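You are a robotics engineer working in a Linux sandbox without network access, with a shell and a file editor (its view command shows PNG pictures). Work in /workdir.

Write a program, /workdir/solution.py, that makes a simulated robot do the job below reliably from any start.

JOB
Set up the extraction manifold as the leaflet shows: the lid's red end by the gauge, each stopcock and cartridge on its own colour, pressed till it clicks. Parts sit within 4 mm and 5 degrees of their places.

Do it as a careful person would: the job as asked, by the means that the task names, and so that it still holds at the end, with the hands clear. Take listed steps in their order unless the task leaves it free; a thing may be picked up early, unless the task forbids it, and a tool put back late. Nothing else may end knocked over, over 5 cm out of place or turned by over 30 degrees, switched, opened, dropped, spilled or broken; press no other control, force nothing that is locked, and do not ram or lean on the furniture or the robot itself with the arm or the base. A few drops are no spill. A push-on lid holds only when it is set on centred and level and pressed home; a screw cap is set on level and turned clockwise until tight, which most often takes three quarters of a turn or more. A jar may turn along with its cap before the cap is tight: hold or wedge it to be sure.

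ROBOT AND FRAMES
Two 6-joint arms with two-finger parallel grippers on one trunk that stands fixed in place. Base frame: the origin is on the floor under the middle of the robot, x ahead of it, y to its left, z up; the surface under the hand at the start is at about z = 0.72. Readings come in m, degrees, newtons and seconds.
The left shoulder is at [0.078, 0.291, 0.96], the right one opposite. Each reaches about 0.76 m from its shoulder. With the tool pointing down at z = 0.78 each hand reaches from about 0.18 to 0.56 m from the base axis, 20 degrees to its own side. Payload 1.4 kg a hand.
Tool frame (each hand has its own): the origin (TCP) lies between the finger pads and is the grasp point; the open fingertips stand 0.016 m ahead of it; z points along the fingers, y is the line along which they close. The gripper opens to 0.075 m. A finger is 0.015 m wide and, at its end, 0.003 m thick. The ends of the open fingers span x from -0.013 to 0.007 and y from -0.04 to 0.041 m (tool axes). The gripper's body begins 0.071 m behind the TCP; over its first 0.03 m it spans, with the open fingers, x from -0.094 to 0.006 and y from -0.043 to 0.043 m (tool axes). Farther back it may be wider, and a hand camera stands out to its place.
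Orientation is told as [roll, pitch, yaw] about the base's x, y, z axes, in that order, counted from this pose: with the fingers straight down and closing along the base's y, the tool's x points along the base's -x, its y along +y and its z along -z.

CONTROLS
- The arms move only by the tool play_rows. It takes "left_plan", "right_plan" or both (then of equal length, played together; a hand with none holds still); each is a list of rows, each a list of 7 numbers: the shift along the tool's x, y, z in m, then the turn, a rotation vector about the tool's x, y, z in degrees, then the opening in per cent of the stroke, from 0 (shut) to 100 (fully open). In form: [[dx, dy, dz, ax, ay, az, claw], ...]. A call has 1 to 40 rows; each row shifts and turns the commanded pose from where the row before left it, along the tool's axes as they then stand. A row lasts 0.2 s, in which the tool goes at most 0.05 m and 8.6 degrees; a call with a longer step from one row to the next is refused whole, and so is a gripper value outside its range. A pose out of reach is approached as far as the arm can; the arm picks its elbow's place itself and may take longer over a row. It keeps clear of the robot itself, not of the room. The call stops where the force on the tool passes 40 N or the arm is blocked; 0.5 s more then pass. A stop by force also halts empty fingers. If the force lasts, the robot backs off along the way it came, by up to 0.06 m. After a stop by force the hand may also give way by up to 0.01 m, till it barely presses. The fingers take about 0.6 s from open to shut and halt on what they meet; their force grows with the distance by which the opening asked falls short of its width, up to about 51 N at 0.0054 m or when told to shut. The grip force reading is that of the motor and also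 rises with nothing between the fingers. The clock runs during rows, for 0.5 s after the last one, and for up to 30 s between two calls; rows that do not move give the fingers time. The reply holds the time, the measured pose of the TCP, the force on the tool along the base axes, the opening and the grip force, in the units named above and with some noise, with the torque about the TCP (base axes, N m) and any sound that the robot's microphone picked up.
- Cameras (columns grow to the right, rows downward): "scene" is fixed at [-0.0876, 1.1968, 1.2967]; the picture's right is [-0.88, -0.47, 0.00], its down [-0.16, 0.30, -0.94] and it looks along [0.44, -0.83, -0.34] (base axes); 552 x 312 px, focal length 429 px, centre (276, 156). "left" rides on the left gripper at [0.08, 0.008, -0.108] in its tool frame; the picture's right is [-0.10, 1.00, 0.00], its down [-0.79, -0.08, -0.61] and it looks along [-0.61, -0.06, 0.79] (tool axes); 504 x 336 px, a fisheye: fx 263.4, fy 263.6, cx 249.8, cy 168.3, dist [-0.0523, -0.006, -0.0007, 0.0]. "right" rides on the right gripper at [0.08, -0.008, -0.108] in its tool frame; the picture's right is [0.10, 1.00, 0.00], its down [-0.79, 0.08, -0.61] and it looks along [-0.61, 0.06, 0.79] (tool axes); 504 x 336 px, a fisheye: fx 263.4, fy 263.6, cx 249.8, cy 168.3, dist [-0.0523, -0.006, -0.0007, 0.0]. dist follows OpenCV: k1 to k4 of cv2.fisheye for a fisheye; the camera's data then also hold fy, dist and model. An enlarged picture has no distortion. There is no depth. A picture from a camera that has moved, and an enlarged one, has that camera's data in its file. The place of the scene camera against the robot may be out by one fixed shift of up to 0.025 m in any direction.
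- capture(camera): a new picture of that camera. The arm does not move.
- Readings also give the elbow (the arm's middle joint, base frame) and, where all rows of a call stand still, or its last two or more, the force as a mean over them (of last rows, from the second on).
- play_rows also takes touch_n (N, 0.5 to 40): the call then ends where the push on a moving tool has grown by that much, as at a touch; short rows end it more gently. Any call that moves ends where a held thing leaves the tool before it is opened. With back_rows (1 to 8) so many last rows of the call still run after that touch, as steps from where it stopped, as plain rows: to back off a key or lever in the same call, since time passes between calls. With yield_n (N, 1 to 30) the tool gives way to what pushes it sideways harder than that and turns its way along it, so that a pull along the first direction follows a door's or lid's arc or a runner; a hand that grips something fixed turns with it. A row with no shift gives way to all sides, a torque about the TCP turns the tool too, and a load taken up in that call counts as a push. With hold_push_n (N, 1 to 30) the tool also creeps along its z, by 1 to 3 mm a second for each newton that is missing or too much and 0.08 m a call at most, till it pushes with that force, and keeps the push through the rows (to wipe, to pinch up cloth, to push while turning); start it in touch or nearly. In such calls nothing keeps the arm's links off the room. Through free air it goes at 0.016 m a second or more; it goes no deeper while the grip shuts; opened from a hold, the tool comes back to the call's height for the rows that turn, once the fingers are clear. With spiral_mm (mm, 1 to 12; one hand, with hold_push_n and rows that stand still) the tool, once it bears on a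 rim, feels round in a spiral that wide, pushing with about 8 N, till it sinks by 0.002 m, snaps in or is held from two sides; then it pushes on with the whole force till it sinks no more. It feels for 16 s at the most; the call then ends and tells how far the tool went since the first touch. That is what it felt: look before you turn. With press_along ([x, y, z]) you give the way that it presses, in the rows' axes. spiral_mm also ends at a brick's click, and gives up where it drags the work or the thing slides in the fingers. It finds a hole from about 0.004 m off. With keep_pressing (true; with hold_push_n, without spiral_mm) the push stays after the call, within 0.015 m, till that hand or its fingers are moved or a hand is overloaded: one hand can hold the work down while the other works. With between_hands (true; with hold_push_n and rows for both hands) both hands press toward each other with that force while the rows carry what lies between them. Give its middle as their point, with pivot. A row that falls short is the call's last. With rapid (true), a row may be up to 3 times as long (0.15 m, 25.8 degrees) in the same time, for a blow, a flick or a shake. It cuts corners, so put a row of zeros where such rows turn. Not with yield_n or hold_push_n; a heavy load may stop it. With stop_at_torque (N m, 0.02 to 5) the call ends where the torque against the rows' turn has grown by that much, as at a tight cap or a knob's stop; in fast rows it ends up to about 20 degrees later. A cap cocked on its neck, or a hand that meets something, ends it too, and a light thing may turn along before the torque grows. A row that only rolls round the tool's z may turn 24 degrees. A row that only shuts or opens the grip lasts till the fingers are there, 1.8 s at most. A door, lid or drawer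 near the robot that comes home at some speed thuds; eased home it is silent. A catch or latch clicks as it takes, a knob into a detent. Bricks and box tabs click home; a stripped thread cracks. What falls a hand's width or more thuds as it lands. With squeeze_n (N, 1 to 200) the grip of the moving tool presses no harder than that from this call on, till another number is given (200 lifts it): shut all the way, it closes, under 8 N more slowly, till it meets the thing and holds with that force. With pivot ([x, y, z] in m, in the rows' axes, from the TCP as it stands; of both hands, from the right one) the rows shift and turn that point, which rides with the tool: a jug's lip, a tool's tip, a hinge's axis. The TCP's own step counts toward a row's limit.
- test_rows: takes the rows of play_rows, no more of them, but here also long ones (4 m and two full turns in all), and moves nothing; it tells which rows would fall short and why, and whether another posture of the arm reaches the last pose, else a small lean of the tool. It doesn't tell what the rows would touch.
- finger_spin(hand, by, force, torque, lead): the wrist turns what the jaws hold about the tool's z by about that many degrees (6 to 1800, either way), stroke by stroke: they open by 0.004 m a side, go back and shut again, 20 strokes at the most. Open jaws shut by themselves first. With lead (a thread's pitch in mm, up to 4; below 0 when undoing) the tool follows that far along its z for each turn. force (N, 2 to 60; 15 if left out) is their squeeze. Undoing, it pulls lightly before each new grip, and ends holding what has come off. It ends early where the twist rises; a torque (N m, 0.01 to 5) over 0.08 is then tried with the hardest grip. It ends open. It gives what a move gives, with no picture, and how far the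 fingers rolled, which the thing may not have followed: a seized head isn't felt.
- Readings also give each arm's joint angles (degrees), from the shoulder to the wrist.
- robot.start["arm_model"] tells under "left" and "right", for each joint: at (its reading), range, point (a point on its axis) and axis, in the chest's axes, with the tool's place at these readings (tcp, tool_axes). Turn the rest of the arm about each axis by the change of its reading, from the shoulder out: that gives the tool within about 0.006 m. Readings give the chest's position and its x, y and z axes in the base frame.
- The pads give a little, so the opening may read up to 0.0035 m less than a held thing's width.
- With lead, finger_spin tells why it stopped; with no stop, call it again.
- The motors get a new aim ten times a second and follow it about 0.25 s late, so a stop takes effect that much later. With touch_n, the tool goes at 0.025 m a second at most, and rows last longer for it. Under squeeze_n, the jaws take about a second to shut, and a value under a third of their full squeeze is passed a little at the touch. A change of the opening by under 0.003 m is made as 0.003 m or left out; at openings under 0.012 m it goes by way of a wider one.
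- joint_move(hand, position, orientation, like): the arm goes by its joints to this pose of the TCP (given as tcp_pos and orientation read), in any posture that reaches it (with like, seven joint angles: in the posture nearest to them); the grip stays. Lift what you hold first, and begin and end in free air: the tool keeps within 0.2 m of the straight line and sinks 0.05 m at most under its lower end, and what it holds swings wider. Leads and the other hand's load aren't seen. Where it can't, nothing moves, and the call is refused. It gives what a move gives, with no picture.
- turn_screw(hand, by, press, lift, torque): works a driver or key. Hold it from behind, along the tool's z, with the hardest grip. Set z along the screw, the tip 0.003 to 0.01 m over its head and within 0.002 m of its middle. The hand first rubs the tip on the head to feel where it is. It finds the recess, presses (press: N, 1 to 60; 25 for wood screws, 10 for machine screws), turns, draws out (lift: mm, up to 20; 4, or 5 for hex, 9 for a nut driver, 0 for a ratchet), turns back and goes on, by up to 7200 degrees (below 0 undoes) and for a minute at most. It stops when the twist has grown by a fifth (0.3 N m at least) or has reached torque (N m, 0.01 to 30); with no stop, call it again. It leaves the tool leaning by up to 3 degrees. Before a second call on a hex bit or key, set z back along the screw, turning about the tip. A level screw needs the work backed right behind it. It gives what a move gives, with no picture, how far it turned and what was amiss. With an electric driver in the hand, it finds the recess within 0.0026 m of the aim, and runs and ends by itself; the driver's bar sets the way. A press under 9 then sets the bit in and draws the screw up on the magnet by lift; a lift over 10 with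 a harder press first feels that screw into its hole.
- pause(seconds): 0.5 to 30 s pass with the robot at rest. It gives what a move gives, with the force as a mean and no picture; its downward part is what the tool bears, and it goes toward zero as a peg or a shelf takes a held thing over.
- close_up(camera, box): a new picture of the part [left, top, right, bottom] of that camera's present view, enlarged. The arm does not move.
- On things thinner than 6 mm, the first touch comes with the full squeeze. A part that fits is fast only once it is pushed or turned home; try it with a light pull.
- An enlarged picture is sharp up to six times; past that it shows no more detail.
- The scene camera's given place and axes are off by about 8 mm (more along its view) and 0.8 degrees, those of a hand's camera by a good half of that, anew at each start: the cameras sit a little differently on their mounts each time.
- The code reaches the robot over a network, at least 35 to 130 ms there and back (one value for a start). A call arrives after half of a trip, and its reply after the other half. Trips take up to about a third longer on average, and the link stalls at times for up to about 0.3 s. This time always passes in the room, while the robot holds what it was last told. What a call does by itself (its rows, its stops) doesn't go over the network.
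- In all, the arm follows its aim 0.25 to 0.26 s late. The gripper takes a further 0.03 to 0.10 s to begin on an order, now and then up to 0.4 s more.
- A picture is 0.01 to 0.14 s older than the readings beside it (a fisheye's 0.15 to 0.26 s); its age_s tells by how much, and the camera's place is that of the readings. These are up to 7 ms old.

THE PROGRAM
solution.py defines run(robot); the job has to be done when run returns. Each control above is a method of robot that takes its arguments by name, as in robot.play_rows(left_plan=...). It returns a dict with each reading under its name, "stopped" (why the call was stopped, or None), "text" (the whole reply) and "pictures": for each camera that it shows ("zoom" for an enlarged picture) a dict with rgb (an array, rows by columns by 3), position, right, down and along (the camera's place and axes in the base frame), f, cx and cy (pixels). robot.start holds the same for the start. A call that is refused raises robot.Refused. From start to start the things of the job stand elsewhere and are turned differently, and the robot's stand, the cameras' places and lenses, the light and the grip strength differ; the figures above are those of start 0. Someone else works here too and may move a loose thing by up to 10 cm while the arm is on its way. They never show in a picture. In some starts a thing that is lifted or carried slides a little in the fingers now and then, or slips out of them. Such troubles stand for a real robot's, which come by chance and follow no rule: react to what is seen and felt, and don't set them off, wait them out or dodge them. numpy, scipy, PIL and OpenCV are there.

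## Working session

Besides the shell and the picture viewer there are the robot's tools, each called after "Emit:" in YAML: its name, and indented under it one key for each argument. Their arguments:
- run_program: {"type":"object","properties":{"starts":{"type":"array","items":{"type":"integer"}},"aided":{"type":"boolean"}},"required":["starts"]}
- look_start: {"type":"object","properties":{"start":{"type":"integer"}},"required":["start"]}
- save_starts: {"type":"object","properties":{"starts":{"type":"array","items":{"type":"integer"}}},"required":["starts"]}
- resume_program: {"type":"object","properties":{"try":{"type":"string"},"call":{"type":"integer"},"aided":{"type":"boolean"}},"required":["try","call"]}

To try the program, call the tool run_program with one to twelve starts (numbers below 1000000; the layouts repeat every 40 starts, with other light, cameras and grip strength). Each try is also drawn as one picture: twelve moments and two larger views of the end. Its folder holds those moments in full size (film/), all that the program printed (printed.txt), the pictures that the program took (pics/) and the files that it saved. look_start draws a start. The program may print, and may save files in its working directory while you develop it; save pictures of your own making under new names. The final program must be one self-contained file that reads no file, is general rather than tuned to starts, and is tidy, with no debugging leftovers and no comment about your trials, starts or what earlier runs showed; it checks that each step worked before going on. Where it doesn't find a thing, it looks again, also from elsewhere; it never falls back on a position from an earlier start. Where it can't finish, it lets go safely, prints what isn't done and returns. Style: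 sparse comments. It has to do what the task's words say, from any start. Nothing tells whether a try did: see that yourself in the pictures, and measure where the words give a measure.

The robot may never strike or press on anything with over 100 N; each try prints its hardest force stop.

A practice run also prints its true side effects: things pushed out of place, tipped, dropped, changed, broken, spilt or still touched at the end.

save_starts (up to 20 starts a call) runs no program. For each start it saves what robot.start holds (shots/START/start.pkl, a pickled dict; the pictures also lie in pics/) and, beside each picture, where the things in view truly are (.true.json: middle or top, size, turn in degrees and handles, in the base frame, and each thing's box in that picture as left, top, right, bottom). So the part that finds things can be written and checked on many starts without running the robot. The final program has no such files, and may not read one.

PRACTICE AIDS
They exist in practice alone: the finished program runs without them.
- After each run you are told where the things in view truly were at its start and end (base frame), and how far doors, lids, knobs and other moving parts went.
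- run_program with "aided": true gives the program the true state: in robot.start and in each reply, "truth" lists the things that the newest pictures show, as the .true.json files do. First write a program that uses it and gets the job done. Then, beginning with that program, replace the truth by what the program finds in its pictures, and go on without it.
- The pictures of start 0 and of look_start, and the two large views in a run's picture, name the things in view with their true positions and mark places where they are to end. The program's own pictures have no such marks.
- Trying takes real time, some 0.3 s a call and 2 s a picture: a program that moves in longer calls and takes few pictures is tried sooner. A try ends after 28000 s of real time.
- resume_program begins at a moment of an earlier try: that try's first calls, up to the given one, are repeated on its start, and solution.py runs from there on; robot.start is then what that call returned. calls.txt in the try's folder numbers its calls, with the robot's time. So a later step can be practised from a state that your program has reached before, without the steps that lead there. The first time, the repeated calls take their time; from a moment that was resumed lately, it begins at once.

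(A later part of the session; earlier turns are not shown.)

```bash
cd /workdir && cat src/50_find.py src/36_models.py
```

```text
# ---------------------------------------------------------------- finding things

BENCH = ((0.2, -0.66), (0.82, 0.76))
CELL = 0.003
LIGHT, SHADE, PIT, HULL, BRIGHT = range(20, 25)


def spots(cue, z, size, xs, ys=(0,), weight=1.0):
    return [((cue, z, size), x, y, weight / len(xs) / len(ys)) for x in xs for y in ys]


# What gives each big thing away from above: its body (cue, height, weight), and its spots.
SIGNS = {
    "lid": (LIGHT, 15, 1, [s for colour, x in enumerate(row(35)) for s in spots(colour, 32, 15, [x], weight=0.3)]),
    "carrier": (LIGHT, 4, 1, spots(PIT, 67, 14, row(35), weight=2)),
    "vial rack": (SHADE, 30, 1, spots(PIT, 92, 14, row(40), weight=2)),
    "tank": (HULL, 0, 1, spots(PIT, 4, 13, (-104, 104), (-35, 35), 2)),
    "stopcock rack": (SHADE, 18, 1.5, spots(PIT, 18, 7, row(40), weight=4)),
    "cartridge rack": (SHADE, 25, 1, spots(PIT, 30, 13, row(40), weight=2) + spots(BRIGHT, 56, 8, row(40), weight=0.8)),
}


def slid(image, x, y):
    """The map as it is that far off, in millimetres."""
    move = np.array([[1, 0, -x / CELL / 1000], [0, 1, -y / CELL / 1000]])
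    return cv2.warpAffine(image, move, image.shape[::-1], flags=cv2.INTER_NEAREST, borderMode=cv2.BORDER_REPLICATE)


class Overhead:
    """Maps of level planes, as the views show them on average."""

    def __init__(self, views, region, floor=TABLE):
        self.views, self.floor, self.planes, self.maps = views, floor, {}, {}
        self.xy = np.stack(np.meshgrid(*(a + CELL * np.arange((b - a) // (4 * CELL) * 4) for a, b in zip(*region))), -1)

    def plane(self, height):
        if height not in self.planes:
            coarse = cv2.resize(self.xy, None, fx=0.25, fy=0.25)
            P = np.dstack([coarse, np.full(coarse.shape[:2], self.floor + height / 1000)])
            self.planes = dict([*self.planes.items()][-2:] + [(height, [])])
            for v in self.views:
                away = norm(P - v.eye)
                weight = np.clip(1.3 - away / 0.6, 0, 1) ** 2 * (v.eye[2] - P[..., 2] > 0.35 * away)
                fine = cv2.resize(np.dstack([v.project(P), weight]).astype(np.float32), None, fx=4, fy=4)
                where = v.sees(fine[..., :2]) & (fine[..., 2] > 0)
                if where.any():
                    self.planes[height].append((where, fine[where, 2], hsv_of(sample(v.balanced, fine[where, :2]))))
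        return self.planes[height]

    def map(self, cue, height, size=3):
        key = cue, height, size
        if key not in self.maps:
            self.maps[key] = self._map(*key)
        return self.maps[key]

    def _map(self, cue, height, size):
        if cue == PIT:
            light = self.map(LIGHT, height)
            rim = np.min([slid(light, *size * heading(a)[:2]) for a in np.arange(0, 360, 30) * DEG], 0)
            return cv2.dilate(np.clip(rim - self.map(LIGHT, height, size // 2), 0, 0.4), np.ones((2 + size // 10,) * 2))
        if size > 3:
            return cv2.GaussianBlur(self.map(cue, height), (0, 0), size / 3000 / CELL)
        if cue == HULL:
            return self.map(GLASS, 4) * self.map(GLASS, 110)
        if cue == BRIGHT:
            return np.max([self.map(colour, height) for colour in range(6)], 0)
        if cue == SHADE:
            return np.clip(-self.map(LIGHT, height), 0, 0.4)
        total, weights = np.zeros((2,) + self.xy.shape[:2], np.float32)
        for where, weight, hsv in self.plane(height):
            total[where] += weight * (np.minimum(hsv[:, 2] * (1 - hsv[:, 1] / 2), 1.5) - 1 if cue == LIGHT else likeness(cue, hsv))
            weights[where] += weight
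        return total / (weights + 0.03)

    def peaks(self, score, least):
        tops = (score == cv2.dilate(score, np.ones((7, 7)))) & (score > least)
        return [(s, *xy) for s, xy in zip(score[tops], self.xy[tops])]

    def search(self, kind, count, others):
        """The likeliest places and turns of a big thing, clear of the others."""
        free, found = (self.xy[..., 0] > 0.255).astype(np.float32), []
        cue, height, weight, marks = SIGNS[kind]
        length, width = 1000 * EXTENT[kind][:2]
        body, along = self.map(cue, height, 10), row(length / 6)
        for other in others:
            local = abs((self.xy - other.pose[:2, 3]) @ other.pose[:2, :2])
            free[(local < np.array(EXTENT[other.kind][:2]) / 2 + 0.008).all(-1)] = 0
        for yaw in np.arange(0, 360 if kind == "lid" else 180, 2) * DEG:
            R = turn(2, yaw)[:2, :2]

            def mean(image, xs, ys):
                return sum(slid(image, *R @ (x, y)) for x in xs for y in ys) / len(xs) / len(ys)

            sides = np.maximum(*(mean(body, along, [s * (width / 2 + 12)]) for s in (1, -1)))
            ends = mean(body, (-length / 2 - 12, length / 2 + 12), [0])
            score = weight * (mean(body, along, (12 - width / 2, width / 2 - 12)) - 0.7 * sides - 0.3 * ends)
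            score += sum(share * mean(self.map(*key), [x], [y]) for key, x, y, share in marks)
            score *= mean(free, (-80, 0, 80), [0]) > 0.99
            found += [(*peak, yaw) for peak in self.peaks(score, max(0.6 * score.max(), 0.05))]
        kept = []
        for _, x, y, yaw in sorted(found, reverse=True):
            if len(kept) < count and all(math.hypot(x - a, y - b) > 0.02 or abs(wrap(2 * (yaw - c))) > 0.5 for a, b, c in kept):
                kept.append((x, y, yaw))
        return [flat(x, y, self.floor, yaw) for x, y, yaw in kept]


def best_views(thing, views, count):
    """The views that show the thing largest and from above."""
    def worth(v):
        points = apply(thing.pose, np.array(list(product((-0.5, 0, 0.5), [0], (0, 1)))) * EXTENT[thing.kind])
        away = v.eye - thing.centre
        return v.sees(v.project(points)).mean() ** 2 * min(v.lens.f[0], 600) / norm(away) * max(unit(away)[2], 0) ** 0.5
    return [v for w, v in sorted(((worth(v), v) for v in views), key=lambda pair: pair[0])[-count:] if w > 50]


def best_fit(guesses, views, others, prior, reach, count=4):
    seen = [(guess, best_views(guess, views, count)) for guess in guesses]
    return best([fit([guess], prior(guess), shown_in, others, reach) for guess, shown_in in seen if shown_in])


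def on_bench(thing):
    return spread_matrix((0.02, 0.02, 0.003), (0.002, 0.002, 0.2))


def upright(thing):
    return spread_matrix((0.003, 0.003, 0.001), (0.03, 0.03, 1))


def lying(thing):
    return spread_matrix((0.001, 0.01, 0.01), (0.3, 0.01, 0.6), frame_along(thing.axis, EZ))


def find_big(kind, overhead, others):
    guesses = [Thing(kind, place) for place in overhead.search(kind, 5 if "rack" in kind else 3, others)]
    found = best_fit(guesses, overhead.views, others, on_bench, 0.008, 6)
    if found and kind == "tank":
        def gauge_light(tank):
            gauge = apply(tank.pose, GAUGE / 1000)
            return np.mean([sample(v.balanced, v.project(gauge)).mean() for v in overhead.views if v.sees(v.project(gauge))] + [1])
        tank = min(found.thing, replace(found.thing, pose=found.thing.pose @ flat(0, 0, 0, math.pi)), key=gauge_light)
        found = best_fit([tank], overhead.views, others, on_bench, 0.004, 8)
    return found


def laid(kind, colour, x, y, yaw, roll, floor):
    """A part on its side, with the middle of its colour at x and y."""
    middle, height, slope = LYING[kind]
    R = turn(2, yaw) @ turn(1, math.pi / 2 - slope) @ turn(2, roll + math.pi)
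    return Thing(kind, pose(R, (x, y, floor + height) - R[:, 2] * middle), colour)


def find_lying(kinds, colour, overhead, others):
    """Fits of parts to the patches of this colour that no known thing accounts for."""
    patches = overhead.map(AMBER if colour == UNKNOWN else colour, 9)
    found = []
    for _, x, y in sorted(overhead.peaks(cv2.GaussianBlur(patches, (0, 0), 2), 0.3), reverse=True)[:4]:
        near = (norm(overhead.xy - (x, y)) < 0.024) * np.maximum(patches - 0.25, 0)
        points, weights = overhead.xy[near > 0], near[near > 0]
        x, y = np.average(points, 0, weights)
        long = np.linalg.eigh(np.cov(points.T, aweights=weights, ddof=0))[1][:, 1]
        guesses = [laid(kind, colour, x, y, math.atan2(long[1], long[0]) + flip, roll, overhead.floor) for kind in kinds
                   for flip in (0, math.pi) for roll in ((0.5, 2.6) if kind == "stopcock" else (0,))]
        found.append(best_fit(guesses, overhead.views, others, lying, 0.005, 3))
    return [f for f in found if f]


def find_standing(kind, colour, overhead, rack, others):
    patches = overhead.map(colour, round(1000 * (SEAT[kind] + LYING[kind][0])) + 4, 6)
    shown = {x: patches.flat[norm(overhead.xy - rack.at(x=x)[:2]).argmin()] for x in row(0.04)}
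    guesses = [Thing(kind, rack.pose @ flat(x, 0, SEAT[kind], yaw), colour, rack, SUNK[kind]) for x in shown if shown[x] > 0.25
               for yaw in ((0, math.pi) if kind == "stopcock" else (0,))]
    return list(filter(None, [best_fit(guesses, overhead.views, others, upright, 0.003)]))
def row(pitch):
    return (np.arange(6) - 2.5) * pitch


def rack(height, hole):
    return Shape(box(GREY, 236, 44, 0, height), *(disc(DARK, hole, height, x) for x in row(40)))


def luer(paint):
    return tube(paint, 1.3, 0, 1.9, 2.35), tube(paint, 2.35, 1.9, 9)


# A part's z runs up from its tip. The gauge is at the tank's -x end, and so is the lid's red spot.
GAUGE = np.array([-97, -65, 39.5])
FITTINGS = stub(DARK, 18.8, 14, 1, GAUGE), stub(BRASS, 4.5, 20, 0, (-132, 0, 49))
SHAPES = {
    "tank": Shape(box(GLASS, 242.5, 99.5, 3, 115.5), *FITTINGS, stub(WHITE, 17.4, 0.4, 1, GAUGE - 7.2 * EY),
                  *(tube(DARK, 7.8, 0, 3, x=x, y=y) for x in (-104.5, 104.5) for y in (-35, 35))),
    "carrier": Shape(box(WHITE, 228, 84, 0, 4), box(WHITE, 220, 32, 4, 12.5), box(WHITE, 220, 32, 55, 67),
                     *(box(WHITE, 7, 32, 12.5, 55, x) for x in (-106.5, 106.5)),
                     *(disc(UNKNOWN, 8.45, z, x) for x in row(35) for z in (12.5, 67))),
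    "lid": Shape(box(WHITE, 232, 88, 0, 8.8), box(WHITE, 243.5, 99.6, 8.8, 15), box(WHITE, 216, 28, 15, 32),
                 *(disc(paint, radius, 32, x, layer) for colour, x in enumerate(row(35))
                   for paint, radius, layer in ((colour, 11, 1), (WHITE, 3.9, 2), (DARK, 2.3, 3)))),
    "vial rack": rack(32, 8.8), "stopcock rack": rack(18, 2.7), "cartridge rack": rack(32, 7.7),
    "vial": Shape(tube(GLOSS, 7.8, 0, 74), tube(WHITE, 7.8, 74, 82), tube(AMBER, 7.8, 82, 92),
                  disc(UNKNOWN, 7.82, 92), disc(DARK, 6.7, 92, layer=2)),
    "stopcock": Shape(*luer(OWN), tube(OWN, 6.47, 9, 41), disc(OWN, 3.7, 41),
                      stub(PALE, 4, 5.5, 1, (0, -6.75, 20)), box(PALE, 3.3, 2.4, 13.2, 26.7, y=-10.7)),
    "cartridge": Shape(*luer(WHITE), tube(WHITE, 4, 9, 12, 7.5), tube(WHITE, 7.5, 12, 35), tube(OWN, 7.5, 35, 63),
                       tube(WHITE, 7.5, 63, 71), tube(WHITE, 10.5, 71, 73), disc(UNKNOWN, 5.9, 73)),
}
HULLS = {kind: shape.solids[~shape.solids.mark] for kind, shape in SHAPES.items()} | {
    "tank": Solids.join([*FITTINGS, *(box(GLASS, 244, 5, 0, 118, y=y) for y in (-47.5, 47.5)),
                         *(box(GLASS, 5, 100, 0, 118, x) for x in (-119.5, 119.5))]),
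    "vial": tube(AMBER, 8, 0, 92),
    "stopcock": Solids.join([tube(OWN, 2.4, 0, 9), tube(OWN, 6.5, 9, 41), box(WHITE, 4, 6, 13, 27, y=-9)]),
    "cartridge": Solids.join([tube(WHITE, 2.4, 0, 9), tube(WHITE, 7.5, 10, 71), tube(WHITE, 10.5, 71, 73)]),
}
EXTENT = {kind: np.array(size) / 1000 for kind, size in {
    "tank": (244, 100, 118), "carrier": (228, 84, 67), "lid": (244, 100, 32),
    "vial rack": (236, 44, 32), "stopcock rack": (236, 44, 18), "cartridge rack": (236, 44, 32),
    "vial": (16, 16, 92), "stopcock": (13, 13, 41), "cartridge": (15, 15, 73)}.items()}
WEIGHT = {"carrier": 2.8, "lid": 4.2}
# The height of a part's tip in its rack.
SEAT = {"vial": 0.007, "stopcock": 0.009, "cartridge": 0.007}
SUNK = {kind: EXTENT[kind + " rack"][2] - seat for kind, seat in SEAT.items()}
# Of a part on its side: the middle of its colour, that point's height, and the slope of its axis.
LYING = {"vial": (0.04, 0.008, 0), "stopcock": (0.025, 0.0065, 0), "cartridge": (0.049, 0.0094, 2.9 * DEG)}
```

```bash
cd /workdir && cat src/60_space.py src/62_grips.py src/64_routes.py
```

```text
# ---------------------------------------------------------------- keeping clear

def finger_back(z):
    return np.interp(-z, (-0.016, 0.037, 0.052), (-0.009, -0.052, -0.094))


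def under_finger(points, margin=0.0):
    """Whether points in the tool frame lie within a finger's outline."""
    x, z = points[..., 0], points[..., 2]
    return (z < 0.016 + margin) & (x < 0.006 + margin) & (x > finger_back(z) - 1.3 * margin)


def hand_spheres():
    """Spheres that cover the shut hand, with a margin that grows away from the tips: x, y, z, radius, jaw."""
    spheres = []
    for z, count in (0.015, 3), (0.011, 3), (0.006, 4), (0, 4), (-0.008, 4), (-0.018, 4), (-0.03, 4), (-0.044, 4):
        r = np.interp(-z, (-0.015, 0.012, 0.052), (0.001, 0.0033, 0.011))
        spheres += [(x, jaw * r, z, 1.4 * r - 0.0004, jaw) for x in np.linspace(finger_back(z) + r, 0.006 - r, count) for jaw in (1, -1)]
    spheres += [(x, y, -0.068, 0.022, 0) for x in (-0.08, -0.056, -0.032, -0.008) for y in (-0.028, 0, 0.028)]
    spheres += [(-0.044, 0, z, 0.04, 0) for z in (-0.105, -0.135)]
    return np.array(spheres + [(0.02, 0, -0.118, 0.015, 0), (0.045, 0, -0.118, 0.015, 0), (0.08, 0, -0.112, 0.032, 0)])


HAND = hand_spheres()
LINKS = np.array([(0, 0, 1, 0.048), (0, 1, 0, 0.048), (0.25, 0.75, 0, 0.045), (0.5, 0.5, 0, 0.045), (0.8, 0.2, 0, 0.05)])
BODY = Solids.join([box(DARK, 260, 760, 0, 1000, -10), box(DARK, 352, 870, 795, 852), box(DARK, 200, 300, 0, 1500, -60)])


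def arm_spheres(arm, q, gap, load=np.zeros((0, 4))):
    """Centres and radii of spheres that cover the arm and its load, for a stack of postures."""
    origins, axes, T = chain(arm.side, q)
    motor = origins[:, 4:5] + 0.048 * SIDES[arm.side] * axes[:, 4:5]
    local = np.r_[HAND[:, :3], load[:, :3]] + np.r_[HAND[:, 4], 0 * load[:, 3]][:, None] * EY * np.reshape(gap, (-1, 1, 1)) / 2
    centres = np.concatenate([local @ T[:, :3, :3].transpose(0, 2, 1) + T[:, None, :3, 3], LINKS[:, :3] @ origins[:, 2:5], motor], 1)
    return apply(arm.base, centres), np.r_[HAND[:, 3], load[:, 3], LINKS[:, 3], 0.039]


def load_spheres(thing, grasp):
    """Spheres that cover a held thing, in the tool frame."""
    length, width, height = EXTENT[thing.kind]
    if thing.kind in LYING:
        points = [(0, 0, z, width / 2 + 0.002) for z in np.arange(width / 2, height, 0.01)]
    else:
        points = [(x, y, 0.012, 0.014) for x in np.linspace(-1, 1, 11) * (length / 2 - 0.01) for y in np.array([-1, 0, 1]) * (width / 2 - 0.01)]
    points = np.array(points)
    return np.c_[apply(inv(grasp), points[:, :3]), points[:, 3]]


def load_of(arm):
    return load_spheres(arm.held, arm.grasp) if arm.held else np.zeros((0, 4))


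def arm_solids(arm, q):
    """An arm in this posture as something to be kept well away from."""
    centres, radii = arm_spheres(arm, q[None], arm.gap)
    big = radii > 0.03
    return [solid(DARK, arm.fk(q) @ pose(None, (-0.04, 0, -0.035)), (65, 70, 60), False)] + [
        tube(DARK, r, z - r, z + r, x=x, y=y) for (x, y, z), r in zip(1000 * centres[0, big], 1000 * radii[big] + np.where(np.flatnonzero(big) < len(HAND), 20, 45))]


def self_slack(arm, q):
    """How far the hand's camera stays from its own forearm."""
    origins, _, T = chain(arm.side, q)
    camera = T[..., :3, 3] + T[..., :3, :3] @ HAND[-1, :3]
    return norm(LINKS[1:, :3] @ origins[..., 2:5, :] - camera[..., None, :]).min(-1) - 0.08


def reachable(arm, T):
    """Joint angles for tool poses, and a slack that is negative where they can't be used."""
    q, slack = arm.ik(T)
    return q, np.minimum(slack - 3 * DEG, 5 * self_slack(arm, q))


def posts_under(points):
    """Columns that stand in for whatever these landmarks are on."""
    tops = {}
    for x, y, z in 1000 * points:
        cell = round(x / 30), round(y / 30)
        tops[cell] = max(z, tops.get(cell, 0))
    return [tube(DARK, 24, 700, z + 10, x=30 * i, y=30 * j) for (i, j), z in tops.items()]


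class Space:
    def __init__(self, groups, outline=None):
        self.solids, self.outline = Solids.join(groups), outline

    def room(self, centres, radii):
        """The clearance of a thing at rest, which also has to stay where the bench is known to be."""
        inward = unit(np.roll(self.outline, -1, 0) - self.outline) @ [[0, 1], [-1, 0]]
        footing = ((centres[..., None, :2] - self.outline) * inward).sum(-1).min((-2, -1))
        return np.minimum(self.clearance(centres, radii, 0.035), footing + 0.015)

    def clearance(self, centres, radii, cap=0.02):
        """For each set of spheres, the least distance to a solid, up to the cap."""
        P = centres.reshape(-1, 3).astype(np.float32)
        r = np.tile(radii, len(centres)).astype(np.float32)
        low, high = (P - r[:, None] - cap).T.copy(), (P + r[:, None] + cap).T.copy()
        gaps = np.full(len(P), cap, np.float32)
        for T, size, rounded in zip(self.solids.pose, self.solids.size, self.solids.round):
            size = np.array([size[:2].max(), size[:2].max(), size[2]]) if rounded else size
            least, most = T[:3, 3] - abs(T[:3, :3]) @ size, T[:3, 3] + abs(T[:3, :3]) @ size
            near = np.flatnonzero((low[2] < most[2]) & (low[0] < most[0]) & (high[0] > least[0]) & (low[1] < most[1]) & (high[1] > least[1]))
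            if len(near):
                local = (P[near] - T[:3, 3]) @ T[:3, :3]
                out = np.c_[norm(local[:, :2]), abs(local[:, 2])] - size[1:] if rounded else abs(local) - size
                gaps[near] = np.minimum(gaps[near], norm(np.maximum(out, 0)) + np.minimum(out.max(1), 0) - r[near])
        return gaps.reshape(centres.shape[:2]).min(1)


def headroom(centres, radii):
    return (centres[..., 2] - radii).min(-1) - TABLE


def raised(arm, q):
    """This posture, and others that hold the hand higher."""
    T = arm.fk(q)
    inward = unit((shoulder(arm.side) - T[:3, 3]) * (1, 1, 0))
    shifts = np.array([h * (EZ + r * inward) for h in (0.03, 0.06, 0.1, 0.15, 0.2) for r in (0, 0.7)])
    above, slack = reachable(arm, shifted(T, shifts))
    swung = q - np.outer((7, 14, 22, 32), (0, DEG, 0, 0, 0, 0))
    return np.r_[[q], above[(slack > 0) & (abs(above - q).max(1) < 1)], swung]


def span(a, b):
    """Roughly the farthest that any part of the arm goes between two postures."""
    return norm((b - a) * (0.55, 0.5, 0.4, 0.25, 0.2, 0.15))


def clear_path(arm, start, goal, space, gap, load):
    """Postures to pass on the way to the goal, clear of what is known and above what may have been moved."""
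    def measure(q):
        centres, radii = arm_spheres(arm, q, gap, load)
        height = headroom(centres, radii)
        return np.minimum(space.clearance(centres, radii, 0.03), height), height, arm.fk(q)[:, :3, 3]

    def shortfall(a, b):
        q = np.linspace(a, b, int(span(a, b) / 0.02) + 2)
        room, height, tcp = measure(q)
        away = tcp[:, None] - end_tcp
        wanted = np.minimum((end_room - 0.003 + 0.15 * norm(away)).min(1), 0.025)
        high = np.minimum((end_height - 0.01 + 1.5 * np.maximum(norm(away[..., :2]) - 0.04, 0)).min(1), 0.135)
        return max((wanted - room).max(), 0.1 * (high - height).max(), -self_slack(arm, q).min(), 0)

    end_room, end_height, end_tcp = measure(np.array([start, goal]))
    ups = [(q, shortfall(start, q)) for q in raised(arm, start)]
    downs = [(q, shortfall(goal, q)) for q in raised(arm, goal)]
    ways = sorted(((span(start, a) + span(a, b) + span(b, goal) + 100 * max(up, down), a, b, max(up, down))
                   for (a, up), (b, down) in product(ups, downs)), key=lambda way: way[0])
    least, path = 0.012, None
    for _, a, b, short in ways:
        if short < least:
            short = max(short, shortfall(a, b))
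            if short < least:
                least, path = short - 0.001, [a, b, goal]
    return path


def vantages(arm, point):
    """Postures from which the hand's camera sees a point well clear of the fingers, and the camera's places."""
    azimuth, elevation, roll, away = np.array(list(product(
        np.arange(0, 360, 15) * DEG, np.array([15, 25, 35, 50, 65, 80]) * DEG, np.arange(0, 360, 30) * DEG, (0.2, 0.27, 0.35, 0.45)))).T
    R = turn(2, azimuth) @ turn(1, math.pi / 2 + elevation) @ turn(2, roll)
    eyes = point - away[:, None] * R[:, :, 2]
    q, slack = reachable(arm, pose(R @ turn(0, -17 * DEG), eyes) @ inv(arm.mount))
    return q[slack > 0], eyes[slack > 0]


def in_sight(eyes, point, centres, radii):
    """Whether the lines from the eyes to the point pass all these spheres."""
    way = eyes - point
    t = np.clip((centres - point) @ way.T / (way ** 2).sum(1), 0, 1)
    return (norm(point + t[..., None] * way - centres[:, None]) > radii[:, None]).all(0)
# ---------------------------------------------------------------- choosing grips

TURNS = 48
PUSH = 16
TILTS = (-120, -105, -90, -75, -60, -50, -42, -30, -15, 0, 15, 30, 45, 55, 62, 70, 80, 90, 105, 120, 132)
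PADS = np.array([-0.002, 0, 0.01])
TIP_CORNERS = np.array([[0.0055, 0, 0.016], [-0.009, 0, 0.016]])
# Where a part may be pinched: the stretch of its axis, its width there, heights, depth of the axis in the fingers, cost.
LUER = (1, 9), 4.7, (-2, 1), 4.2, 2
PINCHES = {
    "vial": [((0, 92), 16, (72, 82), 7, 0), ((0, 92), 16, (15, 45), 7, 1)],
    "stopcock": [((9, 41), 13, (31, 36, 38.5, 42.5), 6, 0), ((9, 41), 13, (38.5,), 3.4, 2.5), LUER],
    "cartridge": [((12, 71), 15, (20, 28, 37, 45, 53), 7.8, 0), ((12, 71), 15, (28, 50), 4.2, 2.5), LUER],
}
RING = np.array([heading(a) for a in np.arange(0, 360, 10) * DEG])
KNOBS = {
    "vial": np.zeros((0, 3)),
    "stopcock": np.r_[list(product((-1.7, 1.7), (-12, -9), np.linspace(13, 27, 5))), 6.4 * RING + 9 * EZ] / 1000,
    "cartridge": np.r_[10.5 * RING + 72 * EZ, 7.4 * RING + 12 * EZ, 4 * RING + 9 * EZ] / 1000,
}
SPINS = pose(turn(2, np.arange(TURNS) * 2 * math.pi / TURNS))


@dataclass
class Grips:
    """Tool poses in a thing's frame; those of a round part are each tried at all turns about its axis."""
    pose: np.ndarray
    width: np.ndarray
    cost: np.ndarray
    spins: np.ndarray


def tilt_of(grasp):
    return math.atan2(-grasp[2, 0], -grasp[2, 2])


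def contact(kind, grasp, span):
    """How much of this stretch of the axis lies between the pads."""
    axis = np.arange(*span, 0.5)[:, None] * EZ / 1000
    return under_finger(apply(inv(grasp), axis), -0.001).sum() * 0.0005


def fouls(kind, grasps, width):
    """Whether the pads would meet a handle or a flange first."""
    back = inv(grasps)
    knobs = KNOBS[kind] @ np.swapaxes(back[..., :3, :3], -1, -2) + back[..., None, :3, 3]
    return (under_finger(knobs, 0.0015) & (abs(knobs[..., 1]) > width[..., None] / 2 + 0.0002)).any(-1)


@cache
def grips_for(kind):
    if kind not in PINCHES:
        return bar_grips(kind)
    found = []
    for (span, width, heights, depth, base), tilt in product(PINCHES[kind], np.array(TILTS) * DEG):
        along = np.array([math.sin(tilt), 0, math.cos(tilt)])
        across = cross(along, EY) * (1 if tilt >= 0 else -1)
        pad = along * (along @ (-0.002, 0, 0.011)) + across * ((TIP_CORNERS @ across).max() - depth / 1000)
        R = turn(1, -tilt) @ DOWN
        for height in heights if abs(tilt) > 48 * DEG or not base else ():
            grasp = pose(R, height / 1000 * EZ - R @ pad)
            length = contact(kind, grasp, span)
            if length >= min(0.0062, width / 1000 - 0.001) and not fouls(kind, SPINS @ grasp, np.array(width / 1000)).all():
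                cost = base + max(0.011 - length, 0) * 120 + min(max(tilt - 45 * DEG, -0.7 * tilt, 0), 0.8) * 0.8
                found.append((grasp, width / 1000, cost))
    if kind == "stopcock":
        # End to end, which serves to lay it down elsewhere.
        for side, x in product((1, -1), (0.001, -0.002, -0.0045)):
            R = turn(0, side * math.pi / 2)
            found.append((pose(R, 0.0205 * EZ - R @ (x, 0, 0.0115)), 0.041, 1 + 200 * abs(x + 0.002)))
    return Grips(*map(np.array, zip(*found)), SPINS)


def bar_grips(kind):
    """Pinches across the carrier's top deck or the lid's bar."""
    width, depth = {"carrier": (0.032, 0.012), "lid": (0.028, 0.0145)}[kind]
    found = []
    for x, tilt, side, lean in product(np.arange(-1, 2) * 0.02, np.r_[-30:51:10, 55] * DEG, (0, math.pi), np.r_[-18:19:6] * DEG):
        R = turn(0, lean) @ turn(2, side) @ turn(1, -tilt) @ DOWN
        tip = TIP_CORNERS.mean(0) - 0.005 * EZ
        lowest = ((TIP_CORNERS - tip) @ R[2]).min()
        if kind == "lid":
            lowest -= abs(math.sin(lean)) * (width / 2 + 0.005)
        place = (x, 0, EXTENT[kind][2] - depth - lowest) - R @ tip
        found.append((pose(R, place), width, (x / 0.025) ** 2 + abs(tilt) + (lean / (11 * DEG)) ** 2))
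    return Grips(*map(np.array, zip(*found)), SPINS[:1])


@dataclass(eq=False)
class Station:
    """A place where a thing can rest: in what (None for the bench), where in it, and how deep."""
    host: Thing
    local: np.ndarray
    depth: float = 0.0
    cost: float = 0.0
    free_turn: bool = True
    clicks: bool = False
    drop: float = 0.0

    @property
    def pose(self):
        return self.host.pose @ self.local if self.host else self.local

    @property
    def seat(self):
        return shifted(self.pose, -self.drop * EZ)

    @property
    def mouth(self):
        return apply(self.pose, self.depth * EZ)

    @property
    def lift(self):
        return self.depth + 0.018

    @property
    def upright(self):
        return self.pose[2, 2] > 0.7

    def holds(self, thing):
        miss = twist_of(inv(self.seat) @ thing.pose, np.zeros(3))
        if thing.kind in LYING:
            square = miss[2] < 0.0055 and thing.axis @ self.pose[:3, 2] > math.cos(8 * DEG)
        else:
            square = miss[2] < 0.008 and norm(miss[3:]) < 4.5 * DEG
        fast = thing.fast or not self.clicks and thing.kind != "lid"
        return square and fast and thing.host is self.host and norm(miss[:2]) < 0.012


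def opening(kind, width, upright):
    """The least gap with which the fingers come and go."""
    return np.maximum(width, 0.021 * (upright and kind == "cartridge")) + (0.005 if kind in PINCHES else 0.008)


def hardest_push(arm, q):
    """The downward push at which the command would lie so far beyond the tool that the arm counts as blocked."""
    J = jacobian(arm.side, q, PADS)
    give = J[..., 2, :] / STIFFNESS
    lead = (J @ give[..., None])[..., 0]
    spare = np.where(give > 0, q - LOW, HIGH - q) / (abs(give) + 1e-9)
    return np.minimum(np.minimum(0.095 / norm(lead[..., :3]), 14.5 * DEG / norm(lead[..., 3:])), spare.min(-1))


def visit_costs(arm, kind, grips, station, space, per_metre=0.0, grace=0.0):
    """The cost of each grip, at each turn, on a thing at this station; infinite where it can't be had.

    A grace of 1 waives the margins, for a thing that is already in hand."""
    T = station.pose @ grips.spins @ grips.pose[:, None]
    gap = np.broadcast_to(opening(kind, grips.width, station.upright)[:, None], T.shape[:2])
    tips = T[..., 2, 3] + (T[..., 2, :3] @ TIP_CORNERS.T).min(-1) - abs(T[..., 2, 1]) * (gap / 2 + 0.002)
    which = np.flatnonzero((tips > TABLE + 0.0003 - 0.005 * grace) & (T[..., 2, 2] < 0.1 + 0.2 * grace))
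    T, gap = T.reshape(-1, 4, 4)[which], gap.ravel()[which]
    q, slack = reachable(arm, T)
    above, spare = reachable(arm, shifted(T, station.lift * EZ))
    slack = np.minimum(slack, spare)
    costs = np.full(tips.size, np.inf)
    keep = (slack > -3.5 * DEG * grace) & (abs(above - q).max(-1, initial=0) < 1)
    if keep.any():
        centres, radii = arm_spheres(arm, q[keep], gap[keep])
        clear = np.minimum(space.clearance(centres, radii, 0.008), space.clearance(centres + 0.02 * EZ, radii, 0.008))
        cost = 1.5 * np.maximum(1 - slack[keep] / (8 * DEG), 0) ** 2 + 1.5 * np.exp(-np.maximum(clear, -0.01) / 0.002)
        cost += 0.15 * q[keep, 5] ** 2 + per_metre * span(q[keep], arm.q)
        if station.host and kind in WEIGHT:
            cost += 3 * np.maximum(1 - (above[keep, 2] - 20 * DEG) / (35 * DEG), 0) ** 2
        if station.clicks:
            cost += np.maximum(PUSH - hardest_push(arm, q[keep]), 0) ** 2 / 8
        costs[which[keep]] = np.where((clear > -0.004 - 0.001 * grace) & (headroom(centres, radii) > -0.005 * grace), cost, np.inf)
    return costs.reshape(tips.shape)
# ------------------------------------------------- routes from a thing's place to its goal

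RELAY = 3.0
# Heights at which a fingertip catches behind the bar of a big thing.
HOOKS = {"lid": (0.018, 0.025), "carrier": (0.055,)}
CHANCE = np.random.default_rng(1)


@dataclass
class Leg:
    """One pick and one put."""
    cost: float
    arm: Arm
    grasp: np.ndarray
    width: float
    station: Station


def squared(place):
    """A round part's pose without its turn about its axis, and that turn in steps."""
    R = frame_along(place[:3, 2], EX if place[2, 2] > 0.7 else EZ)
    return pose(R, place[:3, 3]), round(yaw_of(R.T @ place[:3, :3]) / (2 * math.pi) * TURNS)


def route(thing, goals, relays, arms, space, whim=0.0, limit=np.inf):
    """The first leg of the cheapest way to a goal; relays() gives places to set the thing down between.

    Whim adds that much chance to the costs, so that a grip that failed is not tried for ever.
    No pick may cost more than the limit, the grip's own cost apart."""
    kind, grips = thing.kind, grips_for(thing.kind)
    turns = len(grips.spins)
    here, roll = squared(thing.pose) if turns > 1 else (thing.pose, 0)
    own = grips.cost[:, None] + np.zeros(turns)
    if turns > 1:
        own += np.where(fouls(kind, grips.spins @ grips.pose[:, None], grips.width[:, None]), np.inf, 0)

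    def afford(costs):
        return np.where(costs < limit + whim, costs, np.inf)

    picks = np.array([visit_costs(arm, kind, grips, Station(None, here, thing.depth), space, 0.3) for arm in arms])
    picks = own + np.roll(afford(picks), -roll, 2) + whim * CHANCE.random(picks.shape)
    if not np.isfinite(picks).any():
        return None

    def table(station):
        return np.array([visit_costs(arm, kind, grips, station, space) for arm in arms])

    tables = [table(goal) for goal in goals]
    puts = [goal.cost + (t.min(-1, keepdims=True) + 0 * own.clip(0, 1) if goal.free_turn else t) for goal, t in zip(goals, tables)]
    stations = list(goals)
    if np.min(np.array(puts) + picks) > np.min(picks) + RELAY + 1:
        stops = [(s, t) for s in relays() for t in [table(s)] if np.isfinite(t).any()]
        shift = (np.arange(turns) + np.arange(turns)[:, None]) % turns
        for _ in range(2):
            onward = own + np.min(puts, 0)
            puts, stations = puts[:len(goals)], list(goals)
            for station, t in stops:
                # What it costs to get on from the relay, for each turn that the thing may be left in.
                rolled = t[..., shift]
                value = (afford(rolled) + onward[:, :, None]).min((0, 1, 3))
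                if np.isfinite(value).any():
                    puts.append(RELAY + station.cost + (rolled + value[:, None]).min(2))
                    stations.append(replace(station, cost=np.minimum(value - value.min(), 5)))
    total = np.array(puts) + picks
    s, a, g, f = np.unravel_index(total.argmin(), total.shape)
    if np.isfinite(total.min()):
        return Leg(total.min(), arms[a], grips.spins[f] @ grips.pose[g], grips.width[g], stations[s])
    return None


def free_spots(thing, space, count):
    """Places on the bench, well apart, where the thing could lie clear of everything."""
    spheres = load_spheres(thing, np.eye(4))
    grid = product(np.arange(0.29, 0.66, 0.025), np.arange(-0.35, 0.4, 0.025), np.arange(0, 360, 30) * DEG)
    if thing.kind in LYING:
        places = np.array([squared(laid(thing.kind, 0, *spot, 0, TABLE).pose)[0] for spot in grid])
    else:
        places = np.array([flat(x, y, TABLE, yaw) for x, y, yaw in grid])
    centres = spheres[:, :3] @ places[:, :3, :3].transpose(0, 2, 1) + places[:, None, :3, 3]
    room = space.room(centres, spheres[:, 3])
    middles = centres.mean(1)
    worth = np.where(room > 0.012, 6 * room - norm(middles[:, :2] - (0.35, 0)), -np.inf)
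    spots = []
    for _ in range(count):
        k = worth.argmax()
        if np.isfinite(worth[k]):
            spots.append(Station(None, places[k], 0, 30 * (0.035 - room[k])))
            alike = (places[:, :3, :3] * places[k, :3, :3]).sum((1, 2)) > 2.9
            worth[alike & (norm(middles - middles[k]) < 0.07)] = -np.inf
    return spots


def pusher(thing, spot, shift, heights, arms, space):
    """The arm that best pushes the thing at this spot, and its pose with the shut fingertips just behind it; or None."""
    azimuth, tilt, roll, behind, height = np.array(list(product(
        np.arange(0, 360, 30) * DEG, np.arange(0, 61, 15) * DEG, np.arange(0, 360, 30) * DEG,
        (0.016, 0.022, 0.029, 0.037, 0.048), heights))).T
    R = turn(2, azimuth) @ turn(1, -tilt) @ turn(2, roll) @ DOWN
    tips = spot - behind[:, None] * unit(shift) - R @ TIP_CORNERS.mean(0)
    tips[:, 2] = (thing.at()[2] if thing.kind in HOOKS else thing.corners[:, 2].min()) + height - (R[:, 2] @ TIP_CORNERS.T).min(1)
    starts, costs = pose(R, tips), tilt + 40 * behind + 50 * height + np.maximum(-R[:, :, 2] @ unit(shift), 0)
    least, chosen = np.inf, None
    for arm in arms:
        q, slack = reachable(arm, np.array([shifted(starts, step) for step in (0 * EZ, shift, 0.025 * EZ)]))
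        fit = np.flatnonzero((slack.min(0) > 0) & (np.ptp(q, axis=0).max(1) < 0.7))
        if len(fit):
            first, last = (arm_spheres(arm, postures[fit], 0) for postures in q[:2])
            clear = np.minimum(np.minimum(space.clearance(*first), space.clearance(*last)), headroom(*first) + 0.004)
            cost = costs[fit] + 2 * np.exp(-clear / 0.003) + 2 * np.exp(-slack.min(0)[fit] / (6 * DEG))
            cost[(clear < 0) | (Space([thing.hull]).clearance(*first) < 0.002)] = np.inf
            if cost.min() < least:
                least, chosen = cost.min(), (arm, starts[fit[cost.argmin()]])
    return chosen


def plan_shove(thing, arms, space):
    """Which arm shoves the thing to more room or within reach: its first pose, the way and the length."""
    spheres, big = load_spheres(thing, inv(thing.pose)), thing.kind in HOOKS
    ways = [way for way in RING if not big or abs(way @ thing.pose[:3, 1]) > 0.85]
    shifts = np.array([length * way for way in ways for length in (0, 0.015, 0.03, 0.045, 0.06)]).reshape(-1, 5, 3)
    room = space.room(spheres[:, :3] + shifts.reshape(-1, 1, 3), spheres[:, 3]).reshape(-1, 5)
    far = np.min([abs(norm(thing.centre + shifts - shoulder(arm.side)) - 0.45) for arm in arms], 0)
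    worth = (0.5 if big else 6) * room - far + 0.01 * CHANCE.random(room.shape)
    worth[np.minimum.accumulate(room, 1) < np.minimum(room[:, :1], 0.012) - 0.001] = -np.inf
    for i, k in np.argwhere(worth > worth[:, :1] + 0.012)[np.argsort(-worth[worth > worth[:, :1] + 0.012])][:30]:
        chosen = pusher(thing, thing.centre, shifts[i, k], HOOKS.get(thing.kind, [0.002]), arms, space)
        if chosen:
            return *chosen, ways[i], norm(shifts[i, k]) + 0.005
    raise Stuck(f"the {thing} can't be reached")
```

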